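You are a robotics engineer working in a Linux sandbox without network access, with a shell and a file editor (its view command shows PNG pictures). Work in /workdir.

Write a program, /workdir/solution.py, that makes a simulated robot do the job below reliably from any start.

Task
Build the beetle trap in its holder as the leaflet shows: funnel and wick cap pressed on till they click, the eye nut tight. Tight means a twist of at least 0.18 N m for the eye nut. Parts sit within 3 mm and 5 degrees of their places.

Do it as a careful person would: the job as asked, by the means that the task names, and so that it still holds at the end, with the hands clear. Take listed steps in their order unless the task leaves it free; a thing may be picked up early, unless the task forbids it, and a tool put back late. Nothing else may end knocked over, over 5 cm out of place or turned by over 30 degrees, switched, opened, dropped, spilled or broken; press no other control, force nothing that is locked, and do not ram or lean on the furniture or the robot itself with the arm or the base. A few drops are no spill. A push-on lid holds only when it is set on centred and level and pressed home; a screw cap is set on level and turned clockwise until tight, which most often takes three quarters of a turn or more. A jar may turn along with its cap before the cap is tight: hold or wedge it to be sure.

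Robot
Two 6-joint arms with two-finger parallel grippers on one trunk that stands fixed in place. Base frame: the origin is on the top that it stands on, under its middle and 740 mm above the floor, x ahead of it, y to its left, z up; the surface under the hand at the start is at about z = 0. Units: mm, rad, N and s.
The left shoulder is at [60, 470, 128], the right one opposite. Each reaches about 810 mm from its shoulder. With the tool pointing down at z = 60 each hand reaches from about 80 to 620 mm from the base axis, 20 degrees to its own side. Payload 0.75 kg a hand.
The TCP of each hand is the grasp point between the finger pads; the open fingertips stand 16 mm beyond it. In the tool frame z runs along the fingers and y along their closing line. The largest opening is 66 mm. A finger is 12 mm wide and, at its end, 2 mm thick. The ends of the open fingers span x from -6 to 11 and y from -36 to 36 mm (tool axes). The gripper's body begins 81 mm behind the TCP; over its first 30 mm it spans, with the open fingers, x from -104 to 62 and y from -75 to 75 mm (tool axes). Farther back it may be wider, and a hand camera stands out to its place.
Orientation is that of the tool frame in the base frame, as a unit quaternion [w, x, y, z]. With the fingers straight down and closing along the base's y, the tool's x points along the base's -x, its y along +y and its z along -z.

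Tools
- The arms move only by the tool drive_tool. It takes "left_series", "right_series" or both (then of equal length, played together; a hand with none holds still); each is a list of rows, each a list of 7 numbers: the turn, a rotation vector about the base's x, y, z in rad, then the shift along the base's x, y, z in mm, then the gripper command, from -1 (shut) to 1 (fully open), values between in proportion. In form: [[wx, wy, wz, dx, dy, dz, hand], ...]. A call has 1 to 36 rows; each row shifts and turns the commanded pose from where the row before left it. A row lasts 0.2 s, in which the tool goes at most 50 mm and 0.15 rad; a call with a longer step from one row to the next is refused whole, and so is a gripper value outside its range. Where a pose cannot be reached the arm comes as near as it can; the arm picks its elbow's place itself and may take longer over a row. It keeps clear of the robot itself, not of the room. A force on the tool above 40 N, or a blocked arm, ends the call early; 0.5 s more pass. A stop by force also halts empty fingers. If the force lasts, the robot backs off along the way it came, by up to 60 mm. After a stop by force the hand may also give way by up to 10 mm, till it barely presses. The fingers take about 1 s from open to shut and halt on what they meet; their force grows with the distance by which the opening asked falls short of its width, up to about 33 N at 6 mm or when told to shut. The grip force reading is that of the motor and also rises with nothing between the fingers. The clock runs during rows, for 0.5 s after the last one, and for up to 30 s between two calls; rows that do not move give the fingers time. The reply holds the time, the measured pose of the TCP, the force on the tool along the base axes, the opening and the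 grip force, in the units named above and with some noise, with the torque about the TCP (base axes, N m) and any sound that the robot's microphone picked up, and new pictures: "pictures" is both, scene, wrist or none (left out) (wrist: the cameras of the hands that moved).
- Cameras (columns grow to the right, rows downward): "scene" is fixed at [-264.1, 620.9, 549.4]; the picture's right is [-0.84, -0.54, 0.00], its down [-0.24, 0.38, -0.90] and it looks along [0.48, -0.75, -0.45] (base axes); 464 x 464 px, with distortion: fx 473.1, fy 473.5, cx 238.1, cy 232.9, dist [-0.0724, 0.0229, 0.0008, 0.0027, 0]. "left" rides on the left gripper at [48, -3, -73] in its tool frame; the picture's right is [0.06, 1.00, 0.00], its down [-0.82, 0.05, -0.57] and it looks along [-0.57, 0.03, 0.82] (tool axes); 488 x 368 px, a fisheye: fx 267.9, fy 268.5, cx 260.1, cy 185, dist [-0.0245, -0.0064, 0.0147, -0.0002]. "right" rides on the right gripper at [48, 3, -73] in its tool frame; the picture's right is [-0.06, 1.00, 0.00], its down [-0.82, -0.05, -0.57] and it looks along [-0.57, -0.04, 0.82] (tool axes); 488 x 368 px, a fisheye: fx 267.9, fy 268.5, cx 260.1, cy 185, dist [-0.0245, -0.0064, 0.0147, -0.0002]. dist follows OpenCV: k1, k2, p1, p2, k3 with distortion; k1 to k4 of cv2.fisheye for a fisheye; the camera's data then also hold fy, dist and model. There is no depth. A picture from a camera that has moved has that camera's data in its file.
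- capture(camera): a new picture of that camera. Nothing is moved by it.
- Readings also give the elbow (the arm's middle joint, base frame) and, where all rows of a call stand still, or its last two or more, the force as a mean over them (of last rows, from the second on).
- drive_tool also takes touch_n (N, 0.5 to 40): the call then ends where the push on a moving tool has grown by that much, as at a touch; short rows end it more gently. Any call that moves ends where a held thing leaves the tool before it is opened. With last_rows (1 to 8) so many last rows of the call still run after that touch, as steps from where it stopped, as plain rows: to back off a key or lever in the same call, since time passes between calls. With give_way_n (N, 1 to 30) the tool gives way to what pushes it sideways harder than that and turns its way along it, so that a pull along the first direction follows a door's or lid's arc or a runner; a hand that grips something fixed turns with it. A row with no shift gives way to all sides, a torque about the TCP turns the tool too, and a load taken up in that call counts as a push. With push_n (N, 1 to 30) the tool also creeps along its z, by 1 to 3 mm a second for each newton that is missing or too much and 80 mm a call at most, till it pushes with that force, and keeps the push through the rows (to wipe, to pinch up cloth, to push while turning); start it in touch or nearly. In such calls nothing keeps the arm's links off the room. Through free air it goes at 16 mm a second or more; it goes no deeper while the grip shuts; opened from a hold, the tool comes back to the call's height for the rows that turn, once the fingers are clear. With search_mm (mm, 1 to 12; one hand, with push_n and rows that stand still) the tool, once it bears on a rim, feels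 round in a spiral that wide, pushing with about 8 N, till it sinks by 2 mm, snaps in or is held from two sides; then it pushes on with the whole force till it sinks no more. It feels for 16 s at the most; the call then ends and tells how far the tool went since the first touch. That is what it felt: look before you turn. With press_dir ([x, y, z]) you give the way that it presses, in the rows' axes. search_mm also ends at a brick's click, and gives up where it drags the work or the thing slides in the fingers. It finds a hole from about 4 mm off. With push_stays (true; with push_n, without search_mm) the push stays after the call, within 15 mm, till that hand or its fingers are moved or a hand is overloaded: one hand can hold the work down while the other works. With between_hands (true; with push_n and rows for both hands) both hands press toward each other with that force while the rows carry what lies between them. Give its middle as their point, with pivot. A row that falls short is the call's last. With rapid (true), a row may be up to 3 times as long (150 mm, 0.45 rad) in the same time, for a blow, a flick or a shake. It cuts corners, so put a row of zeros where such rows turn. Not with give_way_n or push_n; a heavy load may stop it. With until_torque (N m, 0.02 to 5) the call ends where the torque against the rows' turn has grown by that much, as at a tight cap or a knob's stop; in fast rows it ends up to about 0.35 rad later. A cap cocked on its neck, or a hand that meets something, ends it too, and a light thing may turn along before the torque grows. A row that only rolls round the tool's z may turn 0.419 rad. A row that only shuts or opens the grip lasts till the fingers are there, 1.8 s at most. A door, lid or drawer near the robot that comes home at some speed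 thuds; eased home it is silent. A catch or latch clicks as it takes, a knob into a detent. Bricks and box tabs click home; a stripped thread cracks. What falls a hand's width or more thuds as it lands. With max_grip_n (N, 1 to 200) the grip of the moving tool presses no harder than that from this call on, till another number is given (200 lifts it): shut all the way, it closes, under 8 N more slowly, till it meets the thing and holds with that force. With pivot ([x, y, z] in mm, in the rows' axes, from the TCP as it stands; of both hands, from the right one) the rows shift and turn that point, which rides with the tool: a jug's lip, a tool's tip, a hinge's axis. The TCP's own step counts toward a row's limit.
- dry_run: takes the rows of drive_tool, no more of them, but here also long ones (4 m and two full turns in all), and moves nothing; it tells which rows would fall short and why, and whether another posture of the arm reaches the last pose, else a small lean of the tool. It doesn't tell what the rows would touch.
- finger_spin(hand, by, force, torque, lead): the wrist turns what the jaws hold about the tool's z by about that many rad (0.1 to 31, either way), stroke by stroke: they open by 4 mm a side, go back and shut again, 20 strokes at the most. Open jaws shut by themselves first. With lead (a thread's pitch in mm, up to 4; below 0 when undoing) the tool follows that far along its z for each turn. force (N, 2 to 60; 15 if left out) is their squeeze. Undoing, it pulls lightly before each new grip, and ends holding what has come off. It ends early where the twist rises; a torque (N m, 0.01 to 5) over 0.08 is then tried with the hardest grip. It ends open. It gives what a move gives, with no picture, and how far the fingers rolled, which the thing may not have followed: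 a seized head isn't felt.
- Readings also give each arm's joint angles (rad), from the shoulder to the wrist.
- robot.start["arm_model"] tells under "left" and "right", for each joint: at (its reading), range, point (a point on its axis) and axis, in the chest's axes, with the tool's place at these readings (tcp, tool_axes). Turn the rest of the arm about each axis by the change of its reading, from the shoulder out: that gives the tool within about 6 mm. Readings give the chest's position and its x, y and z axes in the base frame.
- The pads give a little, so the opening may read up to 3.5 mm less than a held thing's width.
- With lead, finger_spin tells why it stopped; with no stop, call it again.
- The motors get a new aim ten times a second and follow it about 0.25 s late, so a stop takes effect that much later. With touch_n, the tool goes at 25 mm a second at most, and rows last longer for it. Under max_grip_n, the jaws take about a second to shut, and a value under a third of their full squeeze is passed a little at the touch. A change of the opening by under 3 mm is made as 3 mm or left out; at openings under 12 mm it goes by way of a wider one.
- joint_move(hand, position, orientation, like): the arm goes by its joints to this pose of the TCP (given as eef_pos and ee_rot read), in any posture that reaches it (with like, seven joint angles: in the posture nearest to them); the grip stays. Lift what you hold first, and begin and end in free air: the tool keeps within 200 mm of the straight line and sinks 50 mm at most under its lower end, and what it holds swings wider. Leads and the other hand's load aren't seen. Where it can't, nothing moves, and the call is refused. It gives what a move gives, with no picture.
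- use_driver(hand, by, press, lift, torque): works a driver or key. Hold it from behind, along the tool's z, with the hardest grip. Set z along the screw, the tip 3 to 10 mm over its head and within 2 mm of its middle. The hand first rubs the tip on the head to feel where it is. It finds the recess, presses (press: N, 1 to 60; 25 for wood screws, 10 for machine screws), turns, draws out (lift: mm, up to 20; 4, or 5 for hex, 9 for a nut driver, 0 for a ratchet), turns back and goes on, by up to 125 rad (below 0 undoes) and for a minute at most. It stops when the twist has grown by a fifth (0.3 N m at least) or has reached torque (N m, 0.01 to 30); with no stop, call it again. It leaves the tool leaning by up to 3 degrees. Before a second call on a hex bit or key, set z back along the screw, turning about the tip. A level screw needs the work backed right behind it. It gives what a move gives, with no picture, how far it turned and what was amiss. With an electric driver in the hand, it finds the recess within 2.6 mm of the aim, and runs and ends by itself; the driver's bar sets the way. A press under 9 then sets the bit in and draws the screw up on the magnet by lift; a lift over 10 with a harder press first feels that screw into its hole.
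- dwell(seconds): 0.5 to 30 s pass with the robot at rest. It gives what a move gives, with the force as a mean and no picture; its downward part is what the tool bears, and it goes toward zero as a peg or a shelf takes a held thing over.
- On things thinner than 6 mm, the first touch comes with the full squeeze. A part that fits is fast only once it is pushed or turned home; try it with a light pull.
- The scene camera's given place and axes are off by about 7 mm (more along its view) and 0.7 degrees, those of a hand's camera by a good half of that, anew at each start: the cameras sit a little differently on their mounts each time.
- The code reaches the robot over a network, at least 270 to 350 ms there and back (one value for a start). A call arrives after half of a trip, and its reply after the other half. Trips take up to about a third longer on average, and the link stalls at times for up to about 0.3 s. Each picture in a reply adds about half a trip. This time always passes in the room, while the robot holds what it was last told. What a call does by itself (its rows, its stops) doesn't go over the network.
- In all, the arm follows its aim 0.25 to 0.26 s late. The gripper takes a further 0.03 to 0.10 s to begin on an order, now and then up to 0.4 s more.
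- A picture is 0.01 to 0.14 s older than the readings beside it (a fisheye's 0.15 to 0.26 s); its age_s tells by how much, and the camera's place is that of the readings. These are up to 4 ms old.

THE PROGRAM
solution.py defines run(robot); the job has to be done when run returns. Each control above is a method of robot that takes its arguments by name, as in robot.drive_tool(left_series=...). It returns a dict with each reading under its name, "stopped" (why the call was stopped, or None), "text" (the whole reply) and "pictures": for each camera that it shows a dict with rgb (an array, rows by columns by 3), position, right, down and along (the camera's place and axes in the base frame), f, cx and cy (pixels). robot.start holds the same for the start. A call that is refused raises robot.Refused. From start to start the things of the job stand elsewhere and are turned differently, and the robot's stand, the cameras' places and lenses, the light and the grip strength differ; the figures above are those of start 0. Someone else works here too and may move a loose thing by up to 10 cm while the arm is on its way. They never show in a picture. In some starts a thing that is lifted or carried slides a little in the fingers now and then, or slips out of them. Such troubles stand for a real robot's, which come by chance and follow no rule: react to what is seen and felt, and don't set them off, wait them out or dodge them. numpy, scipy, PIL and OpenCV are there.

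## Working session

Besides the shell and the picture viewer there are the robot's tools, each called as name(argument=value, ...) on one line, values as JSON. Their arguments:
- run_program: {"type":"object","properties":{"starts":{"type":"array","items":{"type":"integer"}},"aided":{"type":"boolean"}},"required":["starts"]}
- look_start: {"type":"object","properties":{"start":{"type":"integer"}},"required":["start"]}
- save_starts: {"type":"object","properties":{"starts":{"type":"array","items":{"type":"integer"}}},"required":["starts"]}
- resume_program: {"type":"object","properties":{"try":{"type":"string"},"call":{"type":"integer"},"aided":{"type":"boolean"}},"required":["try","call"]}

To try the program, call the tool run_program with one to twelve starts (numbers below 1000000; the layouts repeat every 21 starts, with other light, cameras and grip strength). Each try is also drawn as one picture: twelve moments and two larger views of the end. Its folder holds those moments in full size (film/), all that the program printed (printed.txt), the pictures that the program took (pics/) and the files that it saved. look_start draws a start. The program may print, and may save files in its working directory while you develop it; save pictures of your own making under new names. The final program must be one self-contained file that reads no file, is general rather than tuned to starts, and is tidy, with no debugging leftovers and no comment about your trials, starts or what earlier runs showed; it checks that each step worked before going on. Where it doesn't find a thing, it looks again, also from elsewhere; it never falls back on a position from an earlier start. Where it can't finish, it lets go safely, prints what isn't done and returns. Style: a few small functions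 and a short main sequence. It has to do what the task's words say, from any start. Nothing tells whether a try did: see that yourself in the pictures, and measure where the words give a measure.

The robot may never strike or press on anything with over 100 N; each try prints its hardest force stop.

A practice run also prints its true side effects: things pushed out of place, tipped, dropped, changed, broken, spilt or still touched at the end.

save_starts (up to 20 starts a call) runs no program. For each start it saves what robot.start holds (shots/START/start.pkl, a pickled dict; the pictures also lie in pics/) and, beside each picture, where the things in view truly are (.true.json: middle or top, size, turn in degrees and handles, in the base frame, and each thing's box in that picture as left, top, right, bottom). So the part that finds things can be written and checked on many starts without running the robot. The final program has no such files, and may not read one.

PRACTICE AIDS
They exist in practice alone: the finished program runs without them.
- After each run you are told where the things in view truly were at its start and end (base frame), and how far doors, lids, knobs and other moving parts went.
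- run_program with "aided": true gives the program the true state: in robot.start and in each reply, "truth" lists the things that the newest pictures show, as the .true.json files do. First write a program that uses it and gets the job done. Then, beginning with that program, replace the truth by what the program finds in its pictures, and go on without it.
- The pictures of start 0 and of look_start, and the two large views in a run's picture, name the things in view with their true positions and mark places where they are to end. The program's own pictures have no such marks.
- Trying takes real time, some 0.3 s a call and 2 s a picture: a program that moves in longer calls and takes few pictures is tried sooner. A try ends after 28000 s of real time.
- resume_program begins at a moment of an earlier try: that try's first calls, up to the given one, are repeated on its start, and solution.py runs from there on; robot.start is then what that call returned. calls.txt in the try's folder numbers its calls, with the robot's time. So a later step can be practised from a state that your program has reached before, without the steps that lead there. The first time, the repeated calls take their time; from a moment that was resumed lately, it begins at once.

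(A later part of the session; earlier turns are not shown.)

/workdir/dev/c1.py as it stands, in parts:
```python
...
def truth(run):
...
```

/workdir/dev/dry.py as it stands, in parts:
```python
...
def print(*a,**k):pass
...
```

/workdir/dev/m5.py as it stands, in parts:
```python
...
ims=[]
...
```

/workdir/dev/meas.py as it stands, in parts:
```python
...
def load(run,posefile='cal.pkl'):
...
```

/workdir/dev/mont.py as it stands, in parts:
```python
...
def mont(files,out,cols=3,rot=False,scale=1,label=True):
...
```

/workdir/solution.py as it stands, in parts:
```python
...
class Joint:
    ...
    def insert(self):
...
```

View /tmp/m.png

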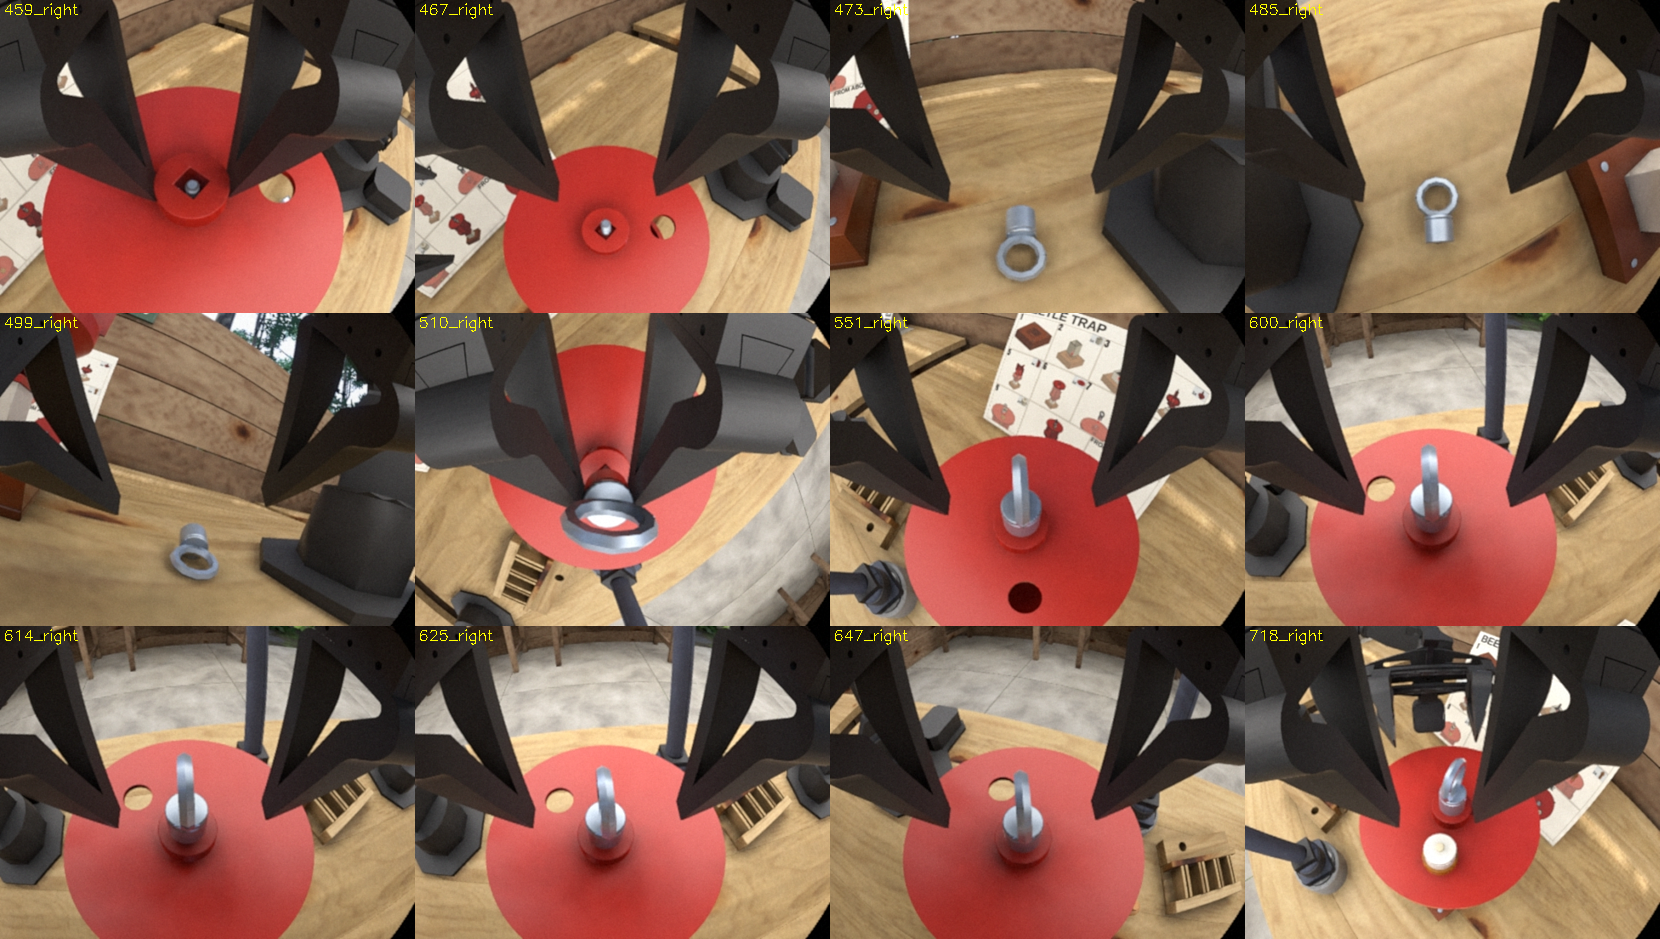

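```bash
cd /workdir; sed -n 1,30p src/25_parts.py; python - <<'E'
import pickle,glob
for f in sorted(glob.glob('runs/0[3-8]*/truth.pkl')):
    h=open(f,'rb');last={};seq=[]
    try:
        while True:
            n,tr,_=pickle.load(h)
            for t in tr:last[t['name']]=t
            r=[t for t in tr if t['name']=='trap roof' and 244<t['centre'][2]<250]
            if r and 'trap funnel' in last:seq.append((round((r[0]['yaw']+45)%90-45,1),round((last['trap funnel']['yaw']+45)%90-45,1)))
    except EOFError:pass
    if len(seq)>12:print(f[5:-10].replace('_start',':'),seq[0][0],min(s[0] for s in seq),seq[-1],end=' | ')
E
```

```text
# ---------------------------------------------------------------- the parts, and the hand

HOLDER = Shape([lathe([(0, 0), (60, 0), (60, 8), (59.9, 8), (59.9, 36), (27.7, 36), (27.7, 8), (0, 8)], 4)]
               + [rod(3.5, 36, 36.3, 12, Q @ shift(46, 46)) for Q in QUARTERS])
JAR = Shape([lathe([(0, 0), (27, 0), (27, 75), (24, 75), (24, 3), (0, 3)], 4)], 2.5)
STRAINER = Shape([rod(22.5, 7.5, 10.3, 4), rod(4.7, 10.3, 58, 16)]
                 + [rod(2.3, 0, 7.5, 4, Q @ shift(17.7, 17.7)) for Q in QUARTERS], 2.)
FUNNEL = Shape([lathe([(19, 0), (23, 0), (23, 8.5), (28.6, 8.5), (28.6, 14.5), (19, 14.5), (19, 0)], 4),
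                lathe([(20, 14.5), (67.8, 60), (67.8, 72), (62.6, 72), (62.6, 60), (17, 15.5), (20, 14.5)], 40),
                rod(4.8, 24, 180, 4), rod(3, 180, 198, 12)]
               + [box(1.9, 10.3, 1.9, 10.3, 24, 168, Q) for Q in QUARTERS]
               + [box(62, 69, y, y + 3, 72, 78, Q) for Q in QUARTERS for y in (-5, 2)])
FIN = Shape([slab([(-33, 0), (-7, 0), (23.5, 23), (23.5, 29.5), (33, 29.5), (33, 121.5), (30.5, 124), (-33, 124)],
                  -1.5, 1.5, about(X_AXIS, 90))], 2.5)
SLOTS = (-67.5, -22.5, 22.5, 67.5)
HOLES = [rod(5.2, z, z + .05, 4) for z in (6.95, 24)] + [rod(9.5, z, z + .05, 24, shift(30, -30)) for z in (6.95, 12)]
ROOF = Shape([lathe([(0, 7), (75, 7), (75, 0), (78.7, 0), (78.7, 12), (16, 12), (16, 24), (0, 24)], 48), *HOLES], 2.5)
ROOF_HOLES = Shape(HOLES, 2.5)
NUT = Shape([rod(10, 0, 18.5), lathe([(12.8 + 3.1 * np.cos(a), 3.1 * np.sin(a)) for a in np.arange(14) * np.pi / 6],
                                     12, shift(z=32.5) @ about(X_AXIS, 90) @ about(Z_AXIS, 15))], 1.5)
VIAL = Shape([lathe([(0, 0), (8, 0), (8, 41), (13, 41), (13, 49.5), (5.2, 49.5), (5.2, 60), (0, 60)], 24)], 1.5)
CAP = Shape([lathe([(0, .1), (6.7, .1), (6.7, 0), (11, 0), (11, 14.6), (2.7, 14.6), (2.7, 19), (0, 19)], 24)], 1.5)
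RACK = Shape([box(-94, -46, -95, 95, 0, 30), box(-46, -35, -95, 95, 0, 44), box(-35, 27, -95, 95, 0, 8),
              box(27, 46, -95, 95, 0, 37), rod(9, 30, 30.05, 16, shift(-72, -51))]
             + [box(-35, 35, y + side - 2, y + side + 2, 8, 44) for y in SLOTS for side in (-4, 4)], 4.)
LEAFLET = Shape([taper((-96, -92, -210, 210, 0), (92, 96, -210, 210, 265))], 8.)
LEAFLET.core = np.array([(-96 + .72 * z, y, z) for y in range(-200, 201, 25) for z in (8, 20, 60)])
LEAFLET.halo = np.array([(x, y, 1) for x in (-105, -125) for y in range(-200, 201, 40)]
037:21 1.0 -1.0 (-1.0, -1.0) | 037:22 -1.0 -2.0 (-1.0, -1.0) | 037:23 0.0 -1.0 (0.0, 1.0) | 037:24 0.0 -1.0 (-1.0, -1.0) | 037:26 0.0 -1.0 (0.0, 0.0) | 037:27 0.0 -2.0 (0.0, 0.0) | 037:30 -1.0 -2.0 (-1.0, 0.0) | 037:31 1.0 -2.0 (0.0, 0.0) | 040:31 1.0 -1.0 (-1.0, -1.0) | 041:29 0.0 -1.0 (1.0, 0.0) | 041:32 -1.0 -2.0 (-1.0, 0.0) | 041:35 1.0 -2.0 (-1.0, 0.0) | 041:36 0.0 -2.0 (-2.0, 0.0) | 041:37 0.0 -2.0 (-2.0, -1.0) | 041:38 -1.0 -2.0 (0.0, 0.0) | 041:39 0.0 -2.0 (-2.0, -1.0) | 041:40 1.0 -1.0 (-1.0, -1.0) | 041:41 1.0 -2.0 (0.0, -1.0) | 041:49 -1.0 -2.0 (-2.0, -1.0) | 041:54 0.0 -1.0 (-1.0, -1.0) | 046:101 0.0 -2.0 (-1.0, -1.0) | 046:102 0.0 -2.0 (-2.0, -1.0) | 046:117 1.0 -1.0 (0.0, -1.0) | 046:118 0.0 -4.0 (-3.0, 0.0) | 046:129 1.0 -1.0 (-1.0, -1.0) | 046:136 1.0 -1.0 (-1.0, -1.0) | 046:144 1.0 -1.0 (0.0, 1.0) | 046:155 0.0 -2.0 (-1.0, 0.0) | 046:157 2.0 -1.0 (0.0, -1.0) | 046:34 5.0 -1.0 (0.0, -1.0) | 046:54 0.0 -2.0 (-2.0, -1.0) | 048:105 1.0 -1.0 (0.0, -1.0) | 048:122 0.0 -2.0 (-2.0, -1.0) | 048:131 1.0 0.0 (1.0, 0.0) | 048:132 1.0 -2.0 (-1.0, -1.0) | 048:145 0.0 -2.0 (-1.0, 0.0) | 048:34 0.0 -2.0 (-1.0, -1.0) | 048:42 0.0 -2.0 (-1.0, -1.0) | 048:43 1.0 -1.0 (0.0, -1.0) | 048:44 0.0 -2.0 (-1.0, -1.0) | 048:46 1.0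 -2.0 (0.0, 0.0) | 048:56 0.0 -2.0 (-1.0, -1.0) | 049:145 0.0 -2.0 (-1.0, -1.0) | 049:46 0.0 0.0 (0.0, 0.0) | 049:57 0.0 -2.0 (-2.0, -1.0) | 049:58 1.0 0.0 (0.0, 1.0) | 049:59 -1.0 -3.0 (-2.0, -1.0) | 049:60 0.0 -1.0 (-1.0, -1.0) | 049:61 0.0 -3.0 (-2.0, -1.0) | 049:62 0.0 -2.0 (0.0, 0.0) | 049:66 1.0 -2.0 (-1.0, -1.0) | 049:67 0.0 -2.0 (-2.0, -1.0) | 049:68 1.0 -1.0 (-1.0, 0.0) | 049:69 0.0 -4.0 (-3.0, 0.0) | 050:46 0.0 -2.0 (-1.0, -1.0) | 050:63 2.0 -1.0 (-1.0, -1.0) | 050:64 1.0 -1.0 (-1.0, -1.0) | 050:65 -1.0 -2.0 (-1.0, 0.0) | 050:70 2.0 -1.0 (0.0, -1.0) | 050:71 0.0 -2.0 (-2.0, 0.0) | 050:72 1.0 -1.0 (-1.0, -1.0) | 050:73 0.0 -1.0 (-1.0, -1.0) | 050:74 1.0 -2.0 (-1.0, -1.0) | 050:75 0.0 -2.0 (-1.0, -1.0) | 050:77 0.0 -1.0 (-1.0, -1.0) | 063:101 1.0 -2.0 (-2.0, -1.0) | 063:1053 2.0 -1.0 (1.0, 1.0) | 063:129 1.0 -1.0 (1.0, 0.0) | 063:135 0.0 -2.0 (-1.0, -1.0) | 063:153 -1.0 -2.0 (-1.0, -1.0) | 063:207 1.0 -1.0 (0.0, 0.0) | 069:207 1.0 -3.0 (-2.0, -2.0) | 070:207 1.0 -3.0 (-2.0, -2.0) | 071:160 -1.0 -2.0 (-1.0, -1.0) | 071:161 0.0 -3.0 (-2.0, -1.0) | 071:162 0.0 -2.0 (-1.0, -1.0) | 071:163 -2.0 -3.0 (-1.0, -1.0) | 071:213 2.0 -1.0 (0.0, 0.0) | 071:215 1.0 -2.0 (-1.0, 0.0) | 071:217 1.0 -1.0 (0.0, 0.0) | 071:220 1.0 -1.0 (0.0, 0.0) | 076:162 -1.0 -2.0 (-2.0, -1.0) | 080:225 -1.0 -3.0 (-1.0, -1.0) | 
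```

```bash
cd /workdir; cmp solution.py /tmp/final_v6.py && echo same; python -m pyflakes solution.py 2>&1 | head; python - <<'E'
import ast,re,collections
s=open('solution.py').read();t=ast.parse(s)
words=collections.Counter(re.findall(r'[A-Za-z_]\w*',s))
for n in ast.walk(t):
    if isinstance(n,(ast.FunctionDef,ast.ClassDef)) and words[n.name]<2:print('unused',n.name)
    if isinstance(n,ast.FunctionDef):
        st={x.id for x in ast.walk(n) if isinstance(x,ast.Name) and isinstance(x.ctx,ast.Store)};ld={x.id for x in ast.walk(n) if isinstance(x,ast.Name) and isinstance(x.ctx,ast.Load)}
        if st-ld-{'_'}:print('unused local',n.name,st-ld-{'_'})
for n in t.body:
    if isinstance(n,ast.Assign):
        for x in ast.walk(n):
            if isinstance(x,ast.Name) and isinstance(x.ctx,ast.Store) and words[x.id]<2:print('unused const',x.id)
    if isinstance(n,(ast.Import,ast.ImportFrom)):
        for a in n.names:
            if words[a.asname or a.name]<2:print('unused import',a.name)
E
grep -nE "truth|pickle|open\(|imwrite|start [0-9]|trial[s ]|debug|TODO" solution.py | head; sed -n 1,32p solution.py
python - <<'E'
import sys,glob,json,numpy as np,cv2
sys.path.insert(0,'dev');from mont import mont
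H={238:(290,-40),241:(290,-40),242:(190,-140),243:(190,-140)};ims=[]
for s in range(236,248):
    fs=sorted(glob.glob(f'runs/081_start{s}/pics/*t.json'))[2:];h=np.r_[H.get(s,(290,-140))];c=[]
    for f in fs[25:]:
        p=json.load(open(f));r,d,a,o=(np.array(p[k]) for k in('right','down','along','position'))
        z=-.57*d+.82*a;x=-.82*d-.57*a;tcp=o-48*x+73*z
        if np.linalg.norm(tcp[:2]-h)<50 and 85<tcp[2]<135 and z[2]<-.6:c.append(f[:-5]+'.png')
    im=np.ascontiguousarray(cv2.imread(c[-1])[::-1,::-1]);cv2.putText(im,f'{s} {c[-1][-13:-4]}',(3,20),0,.7,(0,255,255),2);ims.append(im)
mont(ims,'/tmp/m.png',4,scale=.85)
E
```

```text
same
python3.13: No module named pyflakes
unused run
845:        trial = refine(slacks, views, others, (12, 9, 7, 5, 4, 3, 2, 2), view_slack, guess)
945:            trial = Thing(thing.name, thing.shape, thing.colour, pose)
1395:    trial = Thing(part.name, part.shape, part.colour, pose)
"""Builds the beetle trap in its holder: jar, strainer, funnel, four fins, roof, eye nut, vial and wick cap.

The hand cameras survey the table, whose grain calibrates the arms, and the parts are found by their shapes.
For each step one hand carries the part while both hands' cameras measure how it lies to its seat.
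The main sequence is at the end of the file.
"""
import collections
import contextlib
import functools
import itertools
import re

import cv2
import numpy as np
from numpy.linalg import inv
from scipy.spatial import cKDTree
from scipy.spatial.transform import Rotation


# ---------------------------------------------------------------- geometry
# Poses are 4 x 4 matrices, lengths mm, angles rad unless a name says degrees.

X_AXIS, Y_AXIS, Z_AXIS = np.eye(3)
DEG = np.pi / 180
RANDOM = np.random.default_rng(1)


def unit(v):
    v = np.asarray(v, float)
    return v / (np.linalg.norm(v, axis=-1, keepdims=True) + 1e-12)
```

View /tmp/m.png

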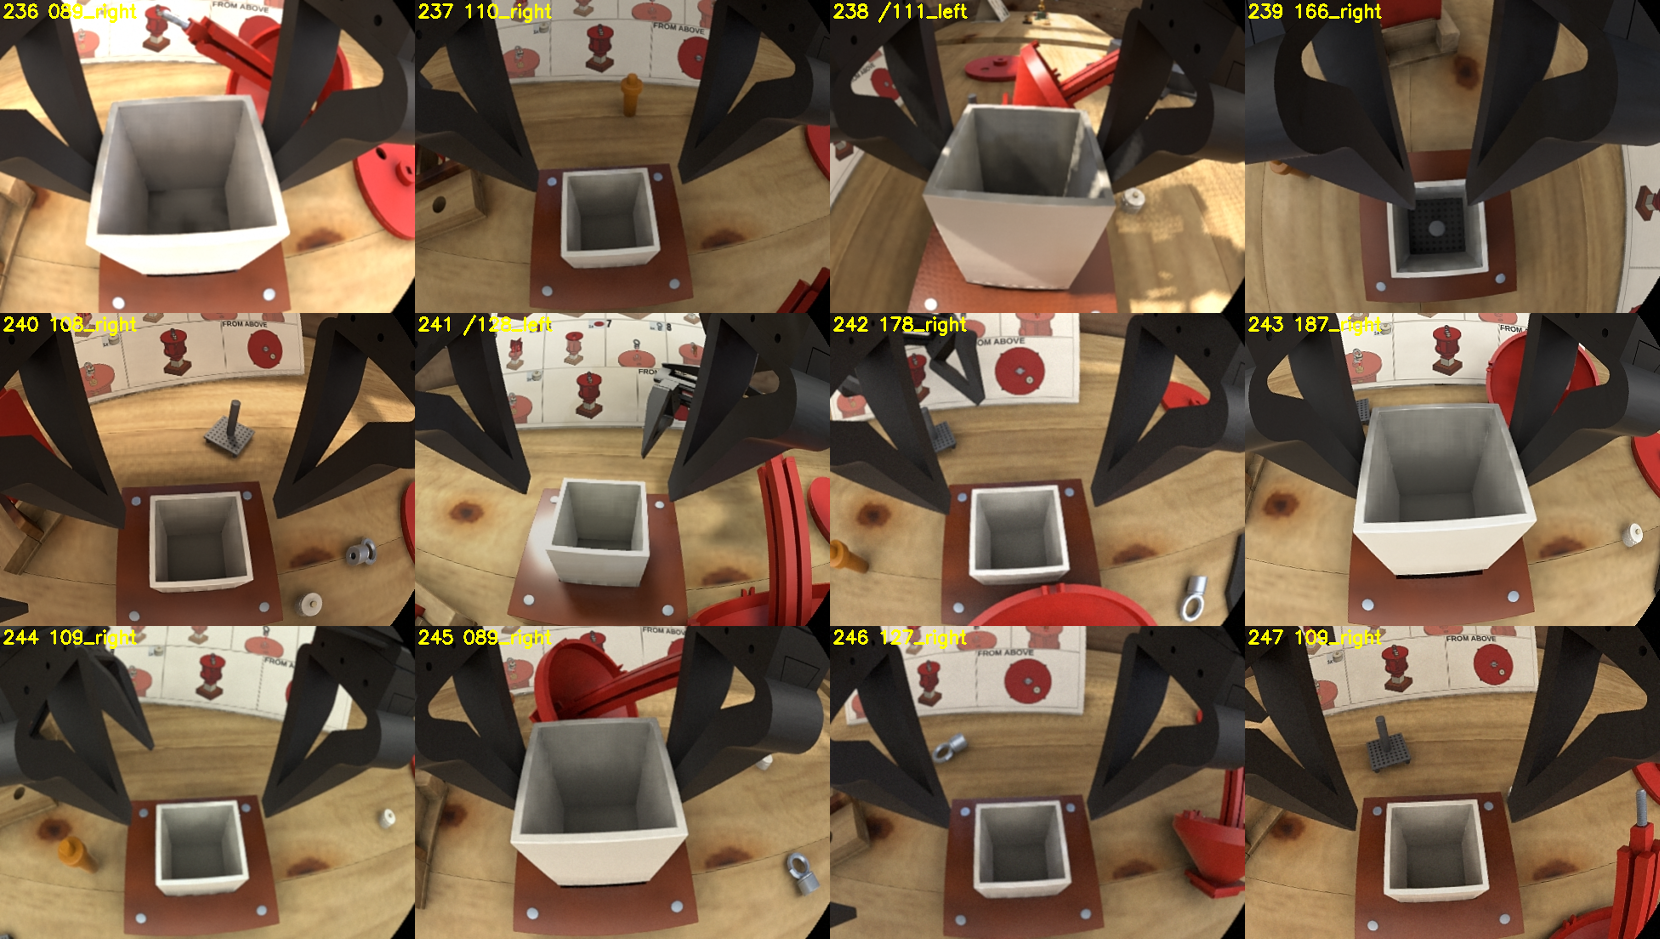

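```bash
cd /workdir; cat > dev/strainers.py <<'E'
import sys,glob,json,numpy as np,cv2
sys.path.insert(0,'dev');from mont import mont
ims=[]
for run in sorted(glob.glob(f'runs/{sys.argv[1]}_start*')):
    c=[]
    for f in sorted(glob.glob(run+'/pics/*t.json'))[27:]:
        p=json.load(open(f));r,d,a,o=(np.array(p[k]) for k in('right','down','along','position'))
        z=-.57*d+.82*a;x=-.82*d-.57*a;c.append((f[:-5]+'.png',o-48*x+73*z,z))
    h=np.median([t[:2] for _,t,z in c if 290<t[2]<312 and z[2]<-.9],0)
    f=[f for f,t,z in c if np.linalg.norm(t[:2]-h)<60 and 85<t[2]<165 and z[2]<-.6][-1]
    im=np.ascontiguousarray(cv2.imread(f)[::-1,::-1]);im=(255*(im/255)**.7).astype('u1');cv2.putText(im,run[-3:]+' '+f.split('/')[-1],(3,20),0,.7,(0,255,255),2);ims.append(im)
mont(ims,'/tmp/m.png',4,scale=.85)
E
python dev/strainers.py 081
```

```text
(no output)
```

View /tmp/m.png

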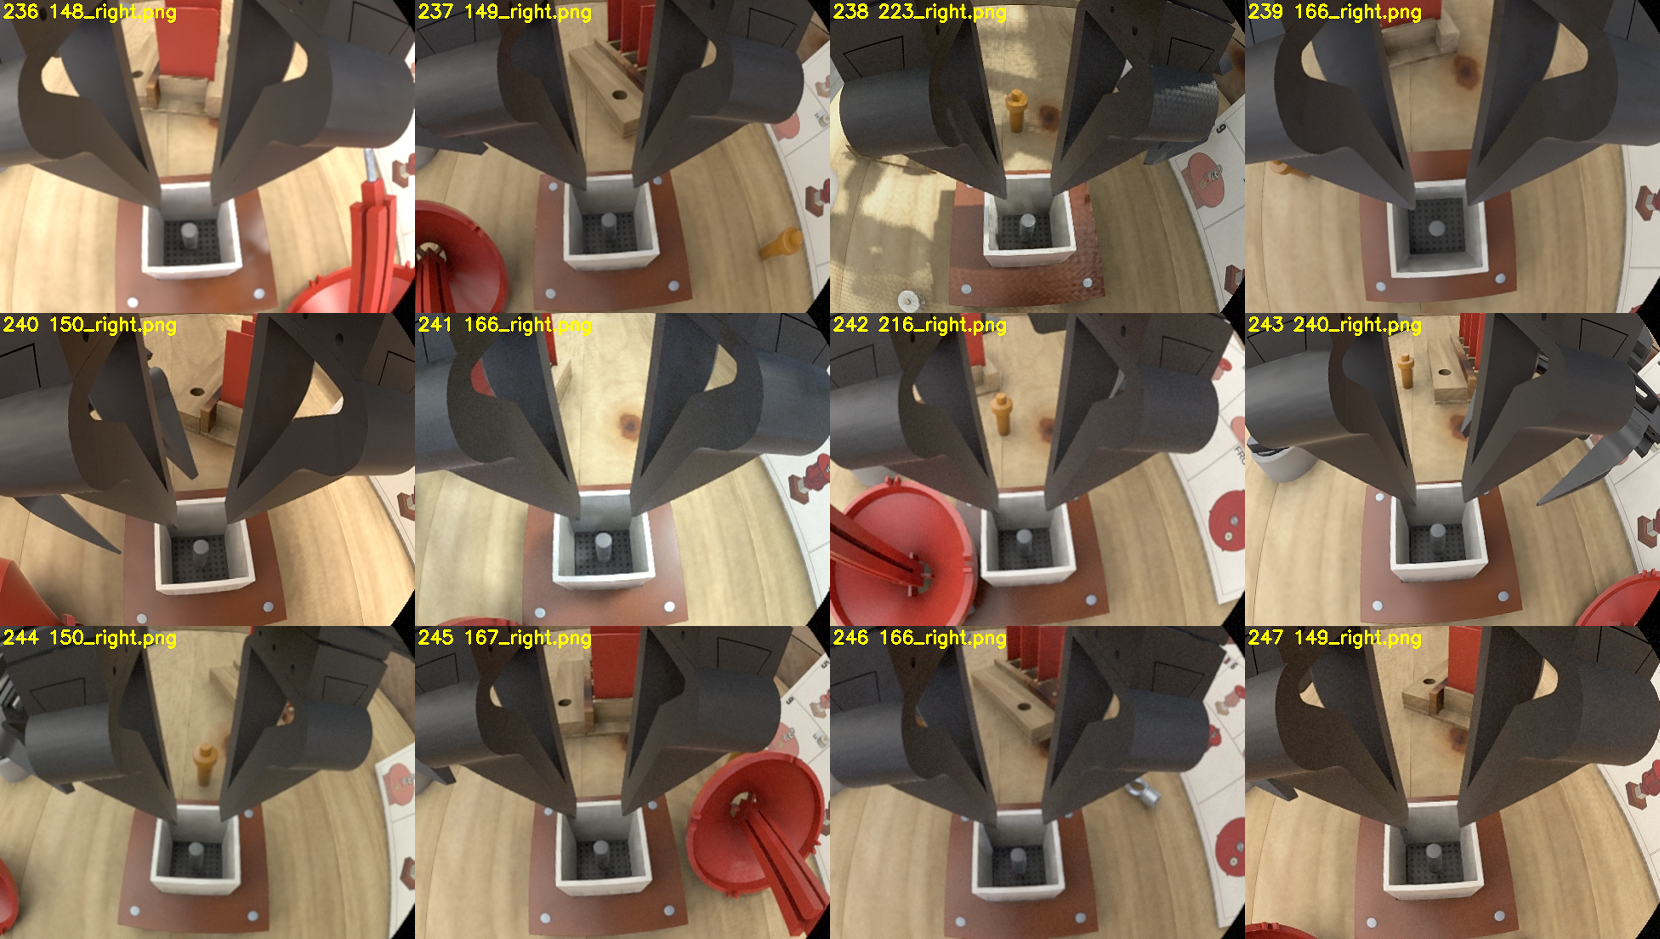

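run_program(starts=[248,249,250,251,252,253,254,255,256,257,258,259])

```text
start 248: the program ran to its end; ended at 1889 s after 597 calls; force stops 0; side effects: none; picture: runs/083_start248/film.png
truly, at the start (base frame, mm): catch jar middle [131.0, -114.0, 38.0], turned -74.0 degrees; drain strainer middle [374.0, 109.0, 29.0], turned 65.0 degrees; trap fin middle [249.0, 233.0, 70.0], turned -28.0 degrees; trap fin middle [228.0, 193.0, 70.0], turned -28.0 degrees; trap fin middle [206.0, 154.0, 70.0], turned -28.0 degrees; trap fin middle [185.0, 114.0, 70.0], turned -28.0 degrees; trap roof middle [321.0, -498.0, 12.0], turned -100.0 degrees; lure vial middle [425.0, 276.0, 30.0], turned -51.0 degrees; trap funnel middle [410.0, -268.0, 77.0], turned -88.0 degrees; eye nut middle [134.0, -343.0, 8.0], turned -140.0 degrees; wick cap middle [176.0, -191.0, 10.0], turned -75.0 degrees; fin rack middle [196.0, 185.0, 22.0], turned -118.0 degrees
truly, at the end (base frame, mm): catch jar middle [290.0, -140.0, 46.0], turned -90.0 degrees; drain strainer middle [291.0, -138.0, 41.0], turned 0.0 degrees; trap fin middle [290.0, -180.0, 179.0], turned -90.0 degrees; trap fin middle [251.0, -139.0, 179.0], turned 180.0 degrees; trap fin middle [291.0, -100.0, 179.0], turned 89.0 degrees; trap fin middle [330.0, -140.0, 179.0], turned -1.0 degrees; trap roof middle [291.0, -139.0, 247.0], turned -91.0 degrees; lure vial middle [260.0, -168.0, 237.0], turned 8.0 degrees; trap funnel middle [290.0, -140.0, 174.0], turned -91.0 degrees; eye nut middle [290.0, -140.0, 284.0], turned -167.0 degrees; wick cap middle [260.0, -168.0, 267.0], turned -103.0 degrees; fin rack middle [195.0, 183.0, 22.0], turned -118.0 degrees
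The trap is built.

start 249: the program ran to its end; ended at 1794 s after 573 calls; force stops 0; side effects: none; picture: runs/083_start249/film.png
truly, at the start (base frame, mm): catch jar middle [126.0, 5.0, 38.0], turned 122.0 degrees; drain strainer middle [205.0, -320.0, 29.0], turned 94.0 degrees; trap fin middle [351.0, 167.0, 70.0], turned -14.0 degrees; trap fin middle [340.0, 124.0, 70.0], turned -14.0 degrees; trap fin middle [329.0, 80.0, 70.0], turned -14.0 degrees; trap fin middle [318.0, 36.0, 70.0], turned -14.0 degrees; trap roof middle [441.0, -538.0, 12.0], turned -144.0 degrees; lure vial middle [355.0, -116.0, 30.0], turned -28.0 degrees; trap funnel middle [325.0, -361.0, 77.0], turned -100.0 degrees; eye nut middle [189.0, -390.0, 8.0], turned 140.0 degrees; wick cap middle [-1.0, -329.0, 10.0], turned -48.0 degrees
truly, at the end (base frame, mm): catch jar middle [241.0, -139.0, 46.0], turned -180.0 degrees; drain strainer middle [241.0, -140.0, 41.0], turned 0.0 degrees; trap fin middle [241.0, -179.0, 179.0], turned -89.0 degrees; trap fin middle [201.0, -139.0, 179.0], turned 180.0 degrees; trap fin middle [241.0, -99.0, 179.0], turned 90.0 degrees; trap fin middle [281.0, -139.0, 179.0], turned 0.0 degrees; trap roof middle [241.0, -139.0, 247.0], turned -90.0 degrees; lure vial middle [210.0, -169.0, 237.0], turned -76.0 degrees; trap funnel middle [241.0, -139.0, 174.0], turned -90.0 degrees; eye nut middle [241.0, -139.0, 284.0], turned 180.0 degrees; wick cap middle [210.0, -169.0, 267.0], turned -85.0 degrees
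the funnel slipped out of the hand; trying again
The trap is built.

start 250: the program ran to its end; ended at 1922 s after 630 calls; force stops 0; side effects: none; picture: runs/083_start250/film.png
truly, at the start (base frame, mm): catch jar middle [253.0, -18.0, 38.0], turned 4.0 degrees; drain strainer middle [391.0, 33.0, 29.0], turned -150.0 degrees; trap fin middle [253.0, 242.0, 70.0], turned 3.0 degrees; trap fin middle [256.0, 197.0, 70.0], turned 3.0 degrees; trap fin middle [258.0, 152.0, 70.0], turned 3.0 degrees; trap fin middle [261.0, 107.0, 70.0], turned 3.0 degrees; trap roof middle [332.0, -549.0, 12.0], turned -67.0 degrees; lure vial middle [83.0, -215.0, 30.0], turned -2.0 degrees; trap funnel middle [284.0, -268.0, 77.0], turned -179.0 degrees; eye nut middle [176.0, -273.0, 8.0], turned -57.0 degrees; wick cap middle [232.0, -392.0, 10.0], turned 7.0 degrees; fin rack middle [233.0, 174.0, 22.0], turned -87.0 degrees
truly, at the end (base frame, mm): catch jar middle [290.0, -140.0, 46.0], turned -1.0 degrees; trap fin middle [290.0, -180.0, 179.0], turned -90.0 degrees; trap fin middle [251.0, -139.0, 179.0], turned 180.0 degrees; trap fin middle [291.0, -100.0, 179.0], turned 89.0 degrees; trap fin middle [330.0, -140.0, 179.0], turned -1.0 degrees; trap roof middle [290.0, -140.0, 247.0], turned -91.0 degrees; lure vial middle [261.0, -169.0, 237.0], turned 60.0 degrees; trap funnel middle [290.0, -140.0, 174.0], turned 179.0 degrees; eye nut middle [290.0, -140.0, 284.0], turned -168.0 degrees; wick cap middle [261.0, -169.0, 267.0], turned 161.0 degrees; fin rack middle [233.0, 175.0, 22.0], turned -87.0 degrees
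the fin 2 has left its seat; trying again
The trap is built.

start 251: the program ran to its end; ended at 1769 s after 565 calls; force stops 0; side effects: none; picture: runs/083_start251/film.png
truly, at the start (base frame, mm): catch jar middle [163.0, -26.0, 38.0], turned 90.0 degrees; drain strainer middle [428.0, 33.0, 29.0], turned -60.0 degrees; trap fin middle [292.0, 240.0, 70.0], turned -1.0 degrees; trap fin middle [291.0, 195.0, 70.0], turned -1.0 degrees; trap fin middle [291.0, 150.0, 70.0], turned -1.0 degrees; trap fin middle [290.0, 105.0, 70.0], turned -1.0 degrees; trap roof middle [264.0, -531.0, 12.0], turned 97.0 degrees; lure vial middle [242.0, -3.0, 30.0], turned -130.0 degrees; trap funnel middle [190.0, -265.0, 77.0], turned -176.0 degrees; eye nut middle [169.0, -108.0, 8.0], turned -135.0 degrees; wick cap middle [387.0, -242.0, 10.0], turned -143.0 degrees; fin rack middle [267.0, 173.0, 22.0], turned -91.0 degrees; trap leaflet middle [608.0, -162.0, 133.0], turned -94.0 degrees
truly, at the end (base frame, mm): catch jar middle [290.0, -140.0, 46.0], turned 89.0 degrees; trap fin middle [289.0, -179.0, 179.0], turned -91.0 degrees; trap fin middle [251.0, -139.0, 179.0], turned 180.0 degrees; trap fin middle [291.0, -100.0, 179.0], turned 90.0 degrees; trap fin middle [330.0, -140.0, 179.0], turned -1.0 degrees; trap roof middle [290.0, -140.0, 247.0], turned -89.0 degrees; lure vial middle [260.0, -170.0, 237.0], turned -11.0 degrees; trap funnel middle [290.0, -140.0, 174.0], turned -91.0 degrees; eye nut middle [290.0, -140.0, 284.0], turned -165.0 degrees; wick cap middle [260.0, -170.0, 267.0], turned -22.0 degrees; fin rack middle [267.0, 172.0, 22.0], turned -91.0 degrees
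The trap is built.

start 252: the program ran to its end; ended at 1788 s after 604 calls; force stops 0; side effects: none; picture: runs/083_start252/film.png
truly, at the start (base frame, mm): catch jar middle [63.0, 135.0, 38.0], turned 152.0 degrees; drain strainer middle [400.0, 70.0, 29.0], turned 140.0 degrees; trap fin middle [269.0, 228.0, 70.0], turned -9.0 degrees; trap fin middle [261.0, 183.0, 70.0], turned -9.0 degrees; trap fin middle [254.0, 139.0, 70.0], turned -9.0 degrees; trap fin middle [247.0, 94.0, 70.0], turned -9.0 degrees; trap roof middle [361.0, -419.0, 12.0], turned 63.0 degrees; lure vial middle [365.0, 201.0, 30.0], turned -74.0 degrees; trap funnel middle [372.0, -161.0, 77.0], turned 162.0 degrees; eye nut middle [265.0, -270.0, 8.0], turned -175.0 degrees; wick cap middle [201.0, -330.0, 10.0], turned -147.0 degrees; fin rack middle [234.0, 165.0, 22.0], turned -99.0 degrees; trap leaflet middle [624.0, -81.0, 133.0], turned -90.0 degrees
truly, at the end (base frame, mm): catch jar middle [290.0, -40.0, 46.0], turned 0.0 degrees; trap fin middle [291.0, -79.0, 179.0], turned -89.0 degrees; trap fin middle [250.0, -40.0, 179.0], turned 180.0 degrees; trap fin middle [290.0, 0.0, 179.0], turned 91.0 degrees; trap fin middle [330.0, -40.0, 179.0], turned 0.0 degrees; trap roof middle [291.0, -40.0, 247.0], turned -91.0 degrees; lure vial middle [260.0, -69.0, 237.0], turned 53.0 degrees; trap funnel middle [290.0, -40.0, 174.0], turned -90.0 degrees; eye nut middle [290.0, -40.0, 284.0], turned -165.0 degrees; wick cap middle [260.0, -69.0, 267.0], turned 110.0 degrees; fin rack middle [234.0, 166.0, 22.0], turned -99.0 degrees
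The trap is built.

start 253: the program ran to its end; ended at 1685 s after 546 calls; force stops 0; side effects: none; picture: runs/083_start253/film.png
truly, at the start (base frame, mm): catch jar middle [341.0, 88.0, 38.0], turned 120.0 degrees; drain strainer middle [244.0, 20.0, 29.0], turned 43.0 degrees; trap fin middle [192.0, 272.0, 70.0], turned 17.0 degrees; trap fin middle [205.0, 228.0, 70.0], turned 17.0 degrees; trap fin middle [218.0, 185.0, 70.0], turned 17.0 degrees; trap fin middle [231.0, 142.0, 70.0], turned 17.0 degrees; trap roof middle [359.0, -546.0, 12.0], turned -149.0 degrees; lure vial middle [89.0, -76.0, 30.0], turned -81.0 degrees; trap funnel middle [248.0, -216.0, 77.0], turned 24.0 degrees; eye nut middle [-32.0, -315.0, 8.0], turned -123.0 degrees; wick cap middle [231.0, -385.0, 10.0], turned 23.0 degrees; trap leaflet middle [482.0, -185.0, 133.0], turned -85.0 degrees; fin rack middle [189.0, 200.0, 22.0], turned -73.0 degrees
truly, at the end (base frame, mm): catch jar middle [240.0, -90.0, 46.0], turned 89.0 degrees; trap fin middle [240.0, -130.0, 179.0], turned -91.0 degrees; trap fin middle [200.0, -89.0, 179.0], turned 179.0 degrees; trap fin middle [241.0, -50.0, 179.0], turned 89.0 degrees; trap fin middle [280.0, -91.0, 179.0], turned -2.0 degrees; trap roof middle [240.0, -90.0, 247.0], turned -91.0 degrees; lure vial middle [209.0, -120.0, 237.0], turned 96.0 degrees; trap funnel middle [240.0, -90.0, 174.0], turned -1.0 degrees; eye nut middle [240.0, -90.0, 284.0], turned 54.0 degrees; wick cap middle [209.0, -120.0, 267.0], turned -78.0 degrees; fin rack middle [189.0, 199.0, 22.0], turned -74.0 degrees; trap leaflet middle [482.0, -185.0, 133.0], turned -85.0 degrees
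The trap is built.

start 254: the program ran to its end; ended at 1899 s after 598 calls; force stops 0; side effects: none; picture: runs/083_start254/film.png
truly, at the start (base frame, mm): catch jar middle [174.0, -129.0, 38.0], turned 69.0 degrees; drain strainer middle [359.0, 244.0, 29.0], turned -9.0 degrees; trap fin middle [331.0, 122.0, 70.0], turned 2.0 degrees; trap fin middle [332.0, 77.0, 70.0], turned 2.0 degrees; trap fin middle [334.0, 32.0, 70.0], turned 2.0 degrees; trap fin middle [335.0, -13.0, 70.0], turned 2.0 degrees; trap roof middle [304.0, -524.0, 12.0], turned -41.0 degrees; lure vial middle [105.0, -19.0, 30.0], turned -98.0 degrees; trap funnel middle [290.0, -310.0, 99.0], turned -90.0 degrees; eye nut middle [467.0, -287.0, 8.0], turned 43.0 degrees; wick cap middle [163.0, -321.0, 10.0], turned 110.0 degrees
truly, at the end (base frame, mm): catch jar middle [290.0, -140.0, 46.0], turned 0.0 degrees; trap fin middle [290.0, -180.0, 179.0], turned -91.0 degrees; trap fin middle [251.0, -139.0, 179.0], turned 180.0 degrees; trap fin middle [291.0, -100.0, 179.0], turned 89.0 degrees; trap fin middle [330.0, -141.0, 179.0], turned -1.0 degrees; trap roof middle [290.0, -140.0, 247.0], turned -92.0 degrees; lure vial middle [260.0, -169.0, 237.0], turned 7.0 degrees; trap funnel middle [290.0, -140.0, 174.0], turned -91.0 degrees; eye nut middle [290.0, -140.0, 284.0], turned -168.0 degrees; wick cap middle [260.0, -169.0, 267.0], turned 16.0 degrees
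the funnel is not where it was; trying again
The trap is built.

start 255: the program ran to its end; ended at 2141 s after 700 calls; force stops 0; side effects: none; picture: runs/083_start255/film.png
truly, at the start (base frame, mm): catch jar middle [138.0, 282.0, 38.0], turned 58.0 degrees; drain strainer middle [403.0, 235.0, 29.0], turned 92.0 degrees; trap fin middle [308.0, 230.0, 70.0], turned -3.0 degrees; trap fin middle [306.0, 185.0, 70.0], turned -3.0 degrees; trap fin middle [304.0, 140.0, 70.0], turned -3.0 degrees; trap fin middle [302.0, 95.0, 70.0], turned -3.0 degrees; trap roof middle [288.0, -394.0, 12.0], turned 100.0 degrees; lure vial middle [372.0, 0.0, 30.0], turned -58.0 degrees; trap funnel middle [152.0, -46.0, 77.0], turned 151.0 degrees; eye nut middle [408.0, -200.0, 8.0], turned 133.0 degrees; wick cap middle [152.0, -349.0, 10.0], turned 2.0 degrees; fin rack middle [281.0, 163.0, 22.0], turned -93.0 degrees; trap leaflet middle [576.0, 77.0, 133.0], turned -91.0 degrees
truly, at the end (base frame, mm): catch jar middle [290.0, -40.0, 46.0], turned -1.0 degrees; trap fin middle [290.0, -79.0, 179.0], turned -90.0 degrees; trap fin middle [250.0, -39.0, 179.0], turned 179.0 degrees; trap fin middle [291.0, 0.0, 179.0], turned 89.0 degrees; trap fin middle [330.0, -41.0, 179.0], turned -1.0 degrees; trap roof middle [291.0, -40.0, 247.0], turned -90.0 degrees; lure vial middle [262.0, -71.0, 237.0], turned 24.0 degrees; trap funnel middle [290.0, -40.0, 174.0], turned 179.0 degrees; eye nut middle [290.0, -40.0, 284.0], turned -148.0 degrees; wick cap middle [262.0, -71.0, 267.0], turned -178.0 degrees; fin rack middle [281.0, 164.0, 22.0], turned -93.0 degrees
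the strainer is not where it was; trying again
The trap is built.

start 256: the program ran to its end; ended at 1761 s after 570 calls; force stops 0; side effects: none; picture: runs/083_start256/film.png
truly, at the start (base frame, mm): catch jar middle [150.0, -61.0, 38.0], turned -49.0 degrees; drain strainer middle [391.0, -234.0, 29.0], turned 94.0 degrees; trap fin middle [307.0, 172.0, 70.0], turned -26.0 degrees; trap fin middle [287.0, 132.0, 70.0], turned -26.0 degrees; trap fin middle [267.0, 92.0, 70.0], turned -26.0 degrees; trap fin middle [247.0, 51.0, 70.0], turned -26.0 degrees; trap roof middle [357.0, -613.0, 12.0], turned 30.0 degrees; lure vial middle [409.0, 54.0, 30.0], turned -53.0 degrees; trap funnel middle [16.0, -216.0, 77.0], turned 156.0 degrees; eye nut middle [332.0, -328.0, 8.0], turned 72.0 degrees; wick cap middle [409.0, -359.0, 10.0], turned 132.0 degrees; fin rack middle [256.0, 122.0, 22.0], turned -116.0 degrees; trap leaflet middle [589.0, -196.0, 133.0], turned -100.0 degrees
truly, at the end (base frame, mm): catch jar middle [290.0, -140.0, 46.0], turned -91.0 degrees; trap fin middle [290.0, -179.0, 179.0], turned -91.0 degrees; trap fin middle [250.0, -139.0, 179.0], turned 179.0 degrees; trap fin middle [290.0, -100.0, 179.0], turned 89.0 degrees; trap fin middle [330.0, -140.0, 179.0], turned -1.0 degrees; trap roof middle [291.0, -140.0, 247.0], turned -90.0 degrees; lure vial middle [260.0, -169.0, 237.0], turned 179.0 degrees; trap funnel middle [290.0, -140.0, 174.0], turned 179.0 degrees; eye nut middle [290.0, -140.0, 284.0], turned -167.0 degrees; wick cap middle [260.0, -169.0, 267.0], turned 35.0 degrees; fin rack middle [256.0, 122.0, 22.0], turned -117.0 degrees
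The trap is built.

start 257: the program ran to its end; ended at 1756 s after 557 calls; force stops 0; side effects: none; picture: runs/083_start257/film.png
truly, at the start (base frame, mm): catch jar middle [108.0, -156.0, 38.0], turned -155.0 degrees; drain strainer middle [103.0, -69.0, 29.0], turned -78.0 degrees; trap fin middle [327.0, 184.0, 70.0], turned -12.0 degrees; trap fin middle [317.0, 141.0, 70.0], turned -12.0 degrees; trap fin middle [308.0, 97.0, 70.0], turned -12.0 degrees; trap fin middle [298.0, 53.0, 70.0], turned -12.0 degrees; trap roof middle [323.0, -400.0, 12.0], turned 81.0 degrees; lure vial middle [166.0, 108.0, 30.0], turned -24.0 degrees; trap funnel middle [403.0, -207.0, 77.0], turned -74.0 degrees; eye nut middle [145.0, -239.0, 8.0], turned -17.0 degrees; wick cap middle [234.0, -599.0, 10.0], turned -23.0 degrees; fin rack middle [289.0, 124.0, 22.0], turned -102.0 degrees
truly, at the end (base frame, mm): catch jar middle [290.0, -139.0, 46.0], turned -90.0 degrees; trap fin middle [290.0, -179.0, 179.0], turned -91.0 degrees; trap fin middle [251.0, -139.0, 179.0], turned 179.0 degrees; trap fin middle [291.0, -99.0, 179.0], turned 89.0 degrees; trap fin middle [330.0, -140.0, 179.0], turned -1.0 degrees; trap roof middle [290.0, -139.0, 247.0], turned -92.0 degrees; lure vial middle [260.0, -169.0, 237.0], turned -74.0 degrees; trap funnel middle [290.0, -139.0, 174.0], turned -91.0 degrees; eye nut middle [290.0, -139.0, 284.0], turned 72.0 degrees; wick cap middle [260.0, -169.0, 267.0], turned 83.0 degrees; fin rack middle [289.0, 124.0, 22.0], turned -102.0 degrees
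The trap is built.

start 258: the program ran to its end; ended at 1747 s after 572 calls; force stops 0; side effects: none; picture: runs/083_start258/film.png
truly, at the start (base frame, mm): catch jar middle [166.0, -38.0, 38.0], turned 152.0 degrees; drain strainer middle [437.0, -287.0, 29.0], turned 54.0 degrees; trap fin middle [337.0, 169.0, 70.0], turned 23.0 degrees; trap fin middle [355.0, 128.0, 70.0], turned 23.0 degrees; trap fin middle [372.0, 86.0, 70.0], turned 23.0 degrees; trap fin middle [389.0, 45.0, 70.0], turned 23.0 degrees; trap roof middle [367.0, -545.0, 12.0], turned -119.0 degrees; lure vial middle [454.0, -176.0, 30.0], turned -136.0 degrees; trap funnel middle [169.0, -208.0, 77.0], turned 144.0 degrees; eye nut middle [170.0, -325.0, 8.0], turned -142.0 degrees; wick cap middle [193.0, -566.0, 10.0], turned 110.0 degrees; fin rack middle [341.0, 98.0, 22.0], turned -67.0 degrees
truly, at the end (base frame, mm): catch jar middle [291.0, -139.0, 46.0], turned 90.0 degrees; trap fin middle [291.0, -179.0, 179.0], turned -90.0 degrees; trap fin middle [251.0, -139.0, 179.0], turned 180.0 degrees; trap fin middle [291.0, -99.0, 179.0], turned 89.0 degrees; trap fin middle [331.0, -139.0, 179.0], turned 0.0 degrees; trap roof middle [291.0, -139.0, 247.0], turned -91.0 degrees; lure vial middle [261.0, -169.0, 237.0], turned -124.0 degrees; trap funnel middle [291.0, -139.0, 174.0], turned 0.0 degrees; eye nut middle [291.0, -139.0, 284.0], turned -170.0 degrees; wick cap middle [261.0, -169.0, 267.0], turned 169.0 degrees
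The trap is built.

start 259: the program ran to its end; ended at 1932 s after 636 calls; force stops 0; side effects: none; picture: runs/083_start259/film.png
truly, at the start (base frame, mm): catch jar middle [405.0, 216.0, 38.0], turned -41.0 degrees; drain strainer middle [354.0, -201.0, 29.0], turned -22.0 degrees; trap fin middle [183.0, 207.0, 70.0], turned -12.0 degrees; trap fin middle [174.0, 162.0, 70.0], turned -12.0 degrees; trap fin middle [165.0, 118.0, 70.0], turned -12.0 degrees; trap fin middle [156.0, 74.0, 70.0], turned -12.0 degrees; trap roof middle [362.0, -457.0, 12.0], turned 93.0 degrees; lure vial middle [288.0, 104.0, 30.0], turned 103.0 degrees; trap funnel middle [229.0, -210.0, 77.0], turned 7.0 degrees; eye nut middle [369.0, -71.0, 8.0], turned 172.0 degrees; wick cap middle [185.0, -103.0, 10.0], turned 69.0 degrees; trap leaflet middle [601.0, -154.0, 133.0], turned -86.0 degrees; fin rack middle [146.0, 145.0, 22.0], turned -102.0 degrees
truly, at the end (base frame, mm): catch jar middle [290.0, -40.0, 46.0], turned -1.0 degrees; drain strainer middle [291.0, -40.0, 41.0], turned -2.0 degrees; trap fin middle [289.0, -80.0, 179.0], turned -91.0 degrees; trap fin middle [250.0, -39.0, 179.0], turned 179.0 degrees; trap fin middle [290.0, -1.0, 179.0], turned 89.0 degrees; trap fin middle [330.0, -41.0, 179.0], turned -1.0 degrees; trap roof middle [290.0, -40.0, 247.0], turned -91.0 degrees; lure vial middle [260.0, -69.0, 237.0], turned -131.0 degrees; trap funnel middle [290.0, -40.0, 174.0], turned -91.0 degrees; eye nut middle [290.0, -40.0, 284.0], turned -103.0 degrees; wick cap middle [260.0, -69.0, 267.0], turned -11.0 degrees; fin rack middle [146.0, 144.0, 22.0], turned -102.0 degrees
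the left arm was stopped on its way; trying again
The trap is built.
```

```bash
cd /workdir; python dev/strainers.py 083; cp /tmp/m.png /tmp/m1.png; python - <<'E'
import glob,json,numpy as np
for s,h in ((250,(290,-140)),):
    o_=[]
    for f in sorted(glob.glob(f'runs/083_start{s}/pics/*t.json'))[27:]:
        p=json.load(open(f));r,d,a,o=(np.array(p[k]) for k in('right','down','along','position'))
        z=-.57*d+.82*a;x=-.82*d-.57*a;t=o-48*x+73*z
        if 200<int(f.split('/')[-1][:3])<520:o_.append('%s(%d,%d,%d)'%(f.split('/')[-1][:5],*t))
    print(*o_)
E
awk 'NF>4' runs/083_start259/calls.txt | head; grep -h "twist\|STOPPED" runs/080_start225/dbg.txt | tail -4 | cut -c1-130; cmp solution.py /tmp/final_v6.py && echo same
```

```text
213_r(374,-142,268) 215_l(305,-40,203) 218_l(232,-112,245) 233_r(346,-138,296) 235_l(352,-60,235) 239_l(308,153,153) 248_l(285,-66,243) 252_r(239,-117,199) 254_r(326,-147,274) 269_l(283,-56,265) 271_r(200,-81,240) 277_l(173,188,113) 289_r(321,-92,316) 301_r(223,-139,272) 303_l(193,-57,204) 306_l(289,-60,240) 320_r(239,-140,296) 322_l(247,-50,232) 326_l(214,273,285) 328_l(345,223,281) 330_l(305,68,278) 333_l(107,223,298) 335_l(321,83,305) 337_l(266,474,295) 341_r(200,-316,321) 343_r(311,-55,274) 345_r(358,-468,275) 348_r(292,-457,289) 350_r(280,-595,284) 353_r(248,-8,310) 355_r(202,-312,279) 358_r(42,-239,318) 361_l(377,38,220) 363_l(262,55,225) 365_l(152,-35,235) 368_r(147,-62,240) 370_r(174,-199,239) 372_r(284,-242,242) 375_r(393,-202,239) 377_r(290,-100,305) 386_r(288,-74,270) 388_l(342,-24,197) 390_l(258,-11,191) 405_r(288,-98,296) 407_l(237,-53,252) 410_l(172,233,161) 420_r(315,-96,331) 431_r(287,-224,269) 433_l(224,-120,254) 435_l(305,-91,246) 450_r(288,-209,293) 453_l(202,-148,242) 457_r(320,-551,100) 468_r(290,-139,312) 470_l(259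,-38,284) 472_l(212,-73,310) 479_r(290,-138,286) 488_r(281,-138,333) 490_l(209,-74,314) 493_r(140,-285,76) 503_r(296,-148,298) 506_l(291,-95,292) 509_l(249,-117,297) 519_r(322,-197,303)
c526 STOPPED stopped in row 33 (right hand): the torque grew by the amount asked; the commanded pose is now the measured one
c526 twist 162.47 [-0.5 -0.9 0.9] -0.03 [-0.8 -0.8 0.6] 3.10
c527 STOPPED stopped in row 4 (right hand): the torque grew by the amount asked; the commanded pose is now the measured one
c527 twist 1.04 [-0.5 -1.0 0.9] 0.05 [-1.0 -0.9 -0.8] 3.10
same
```

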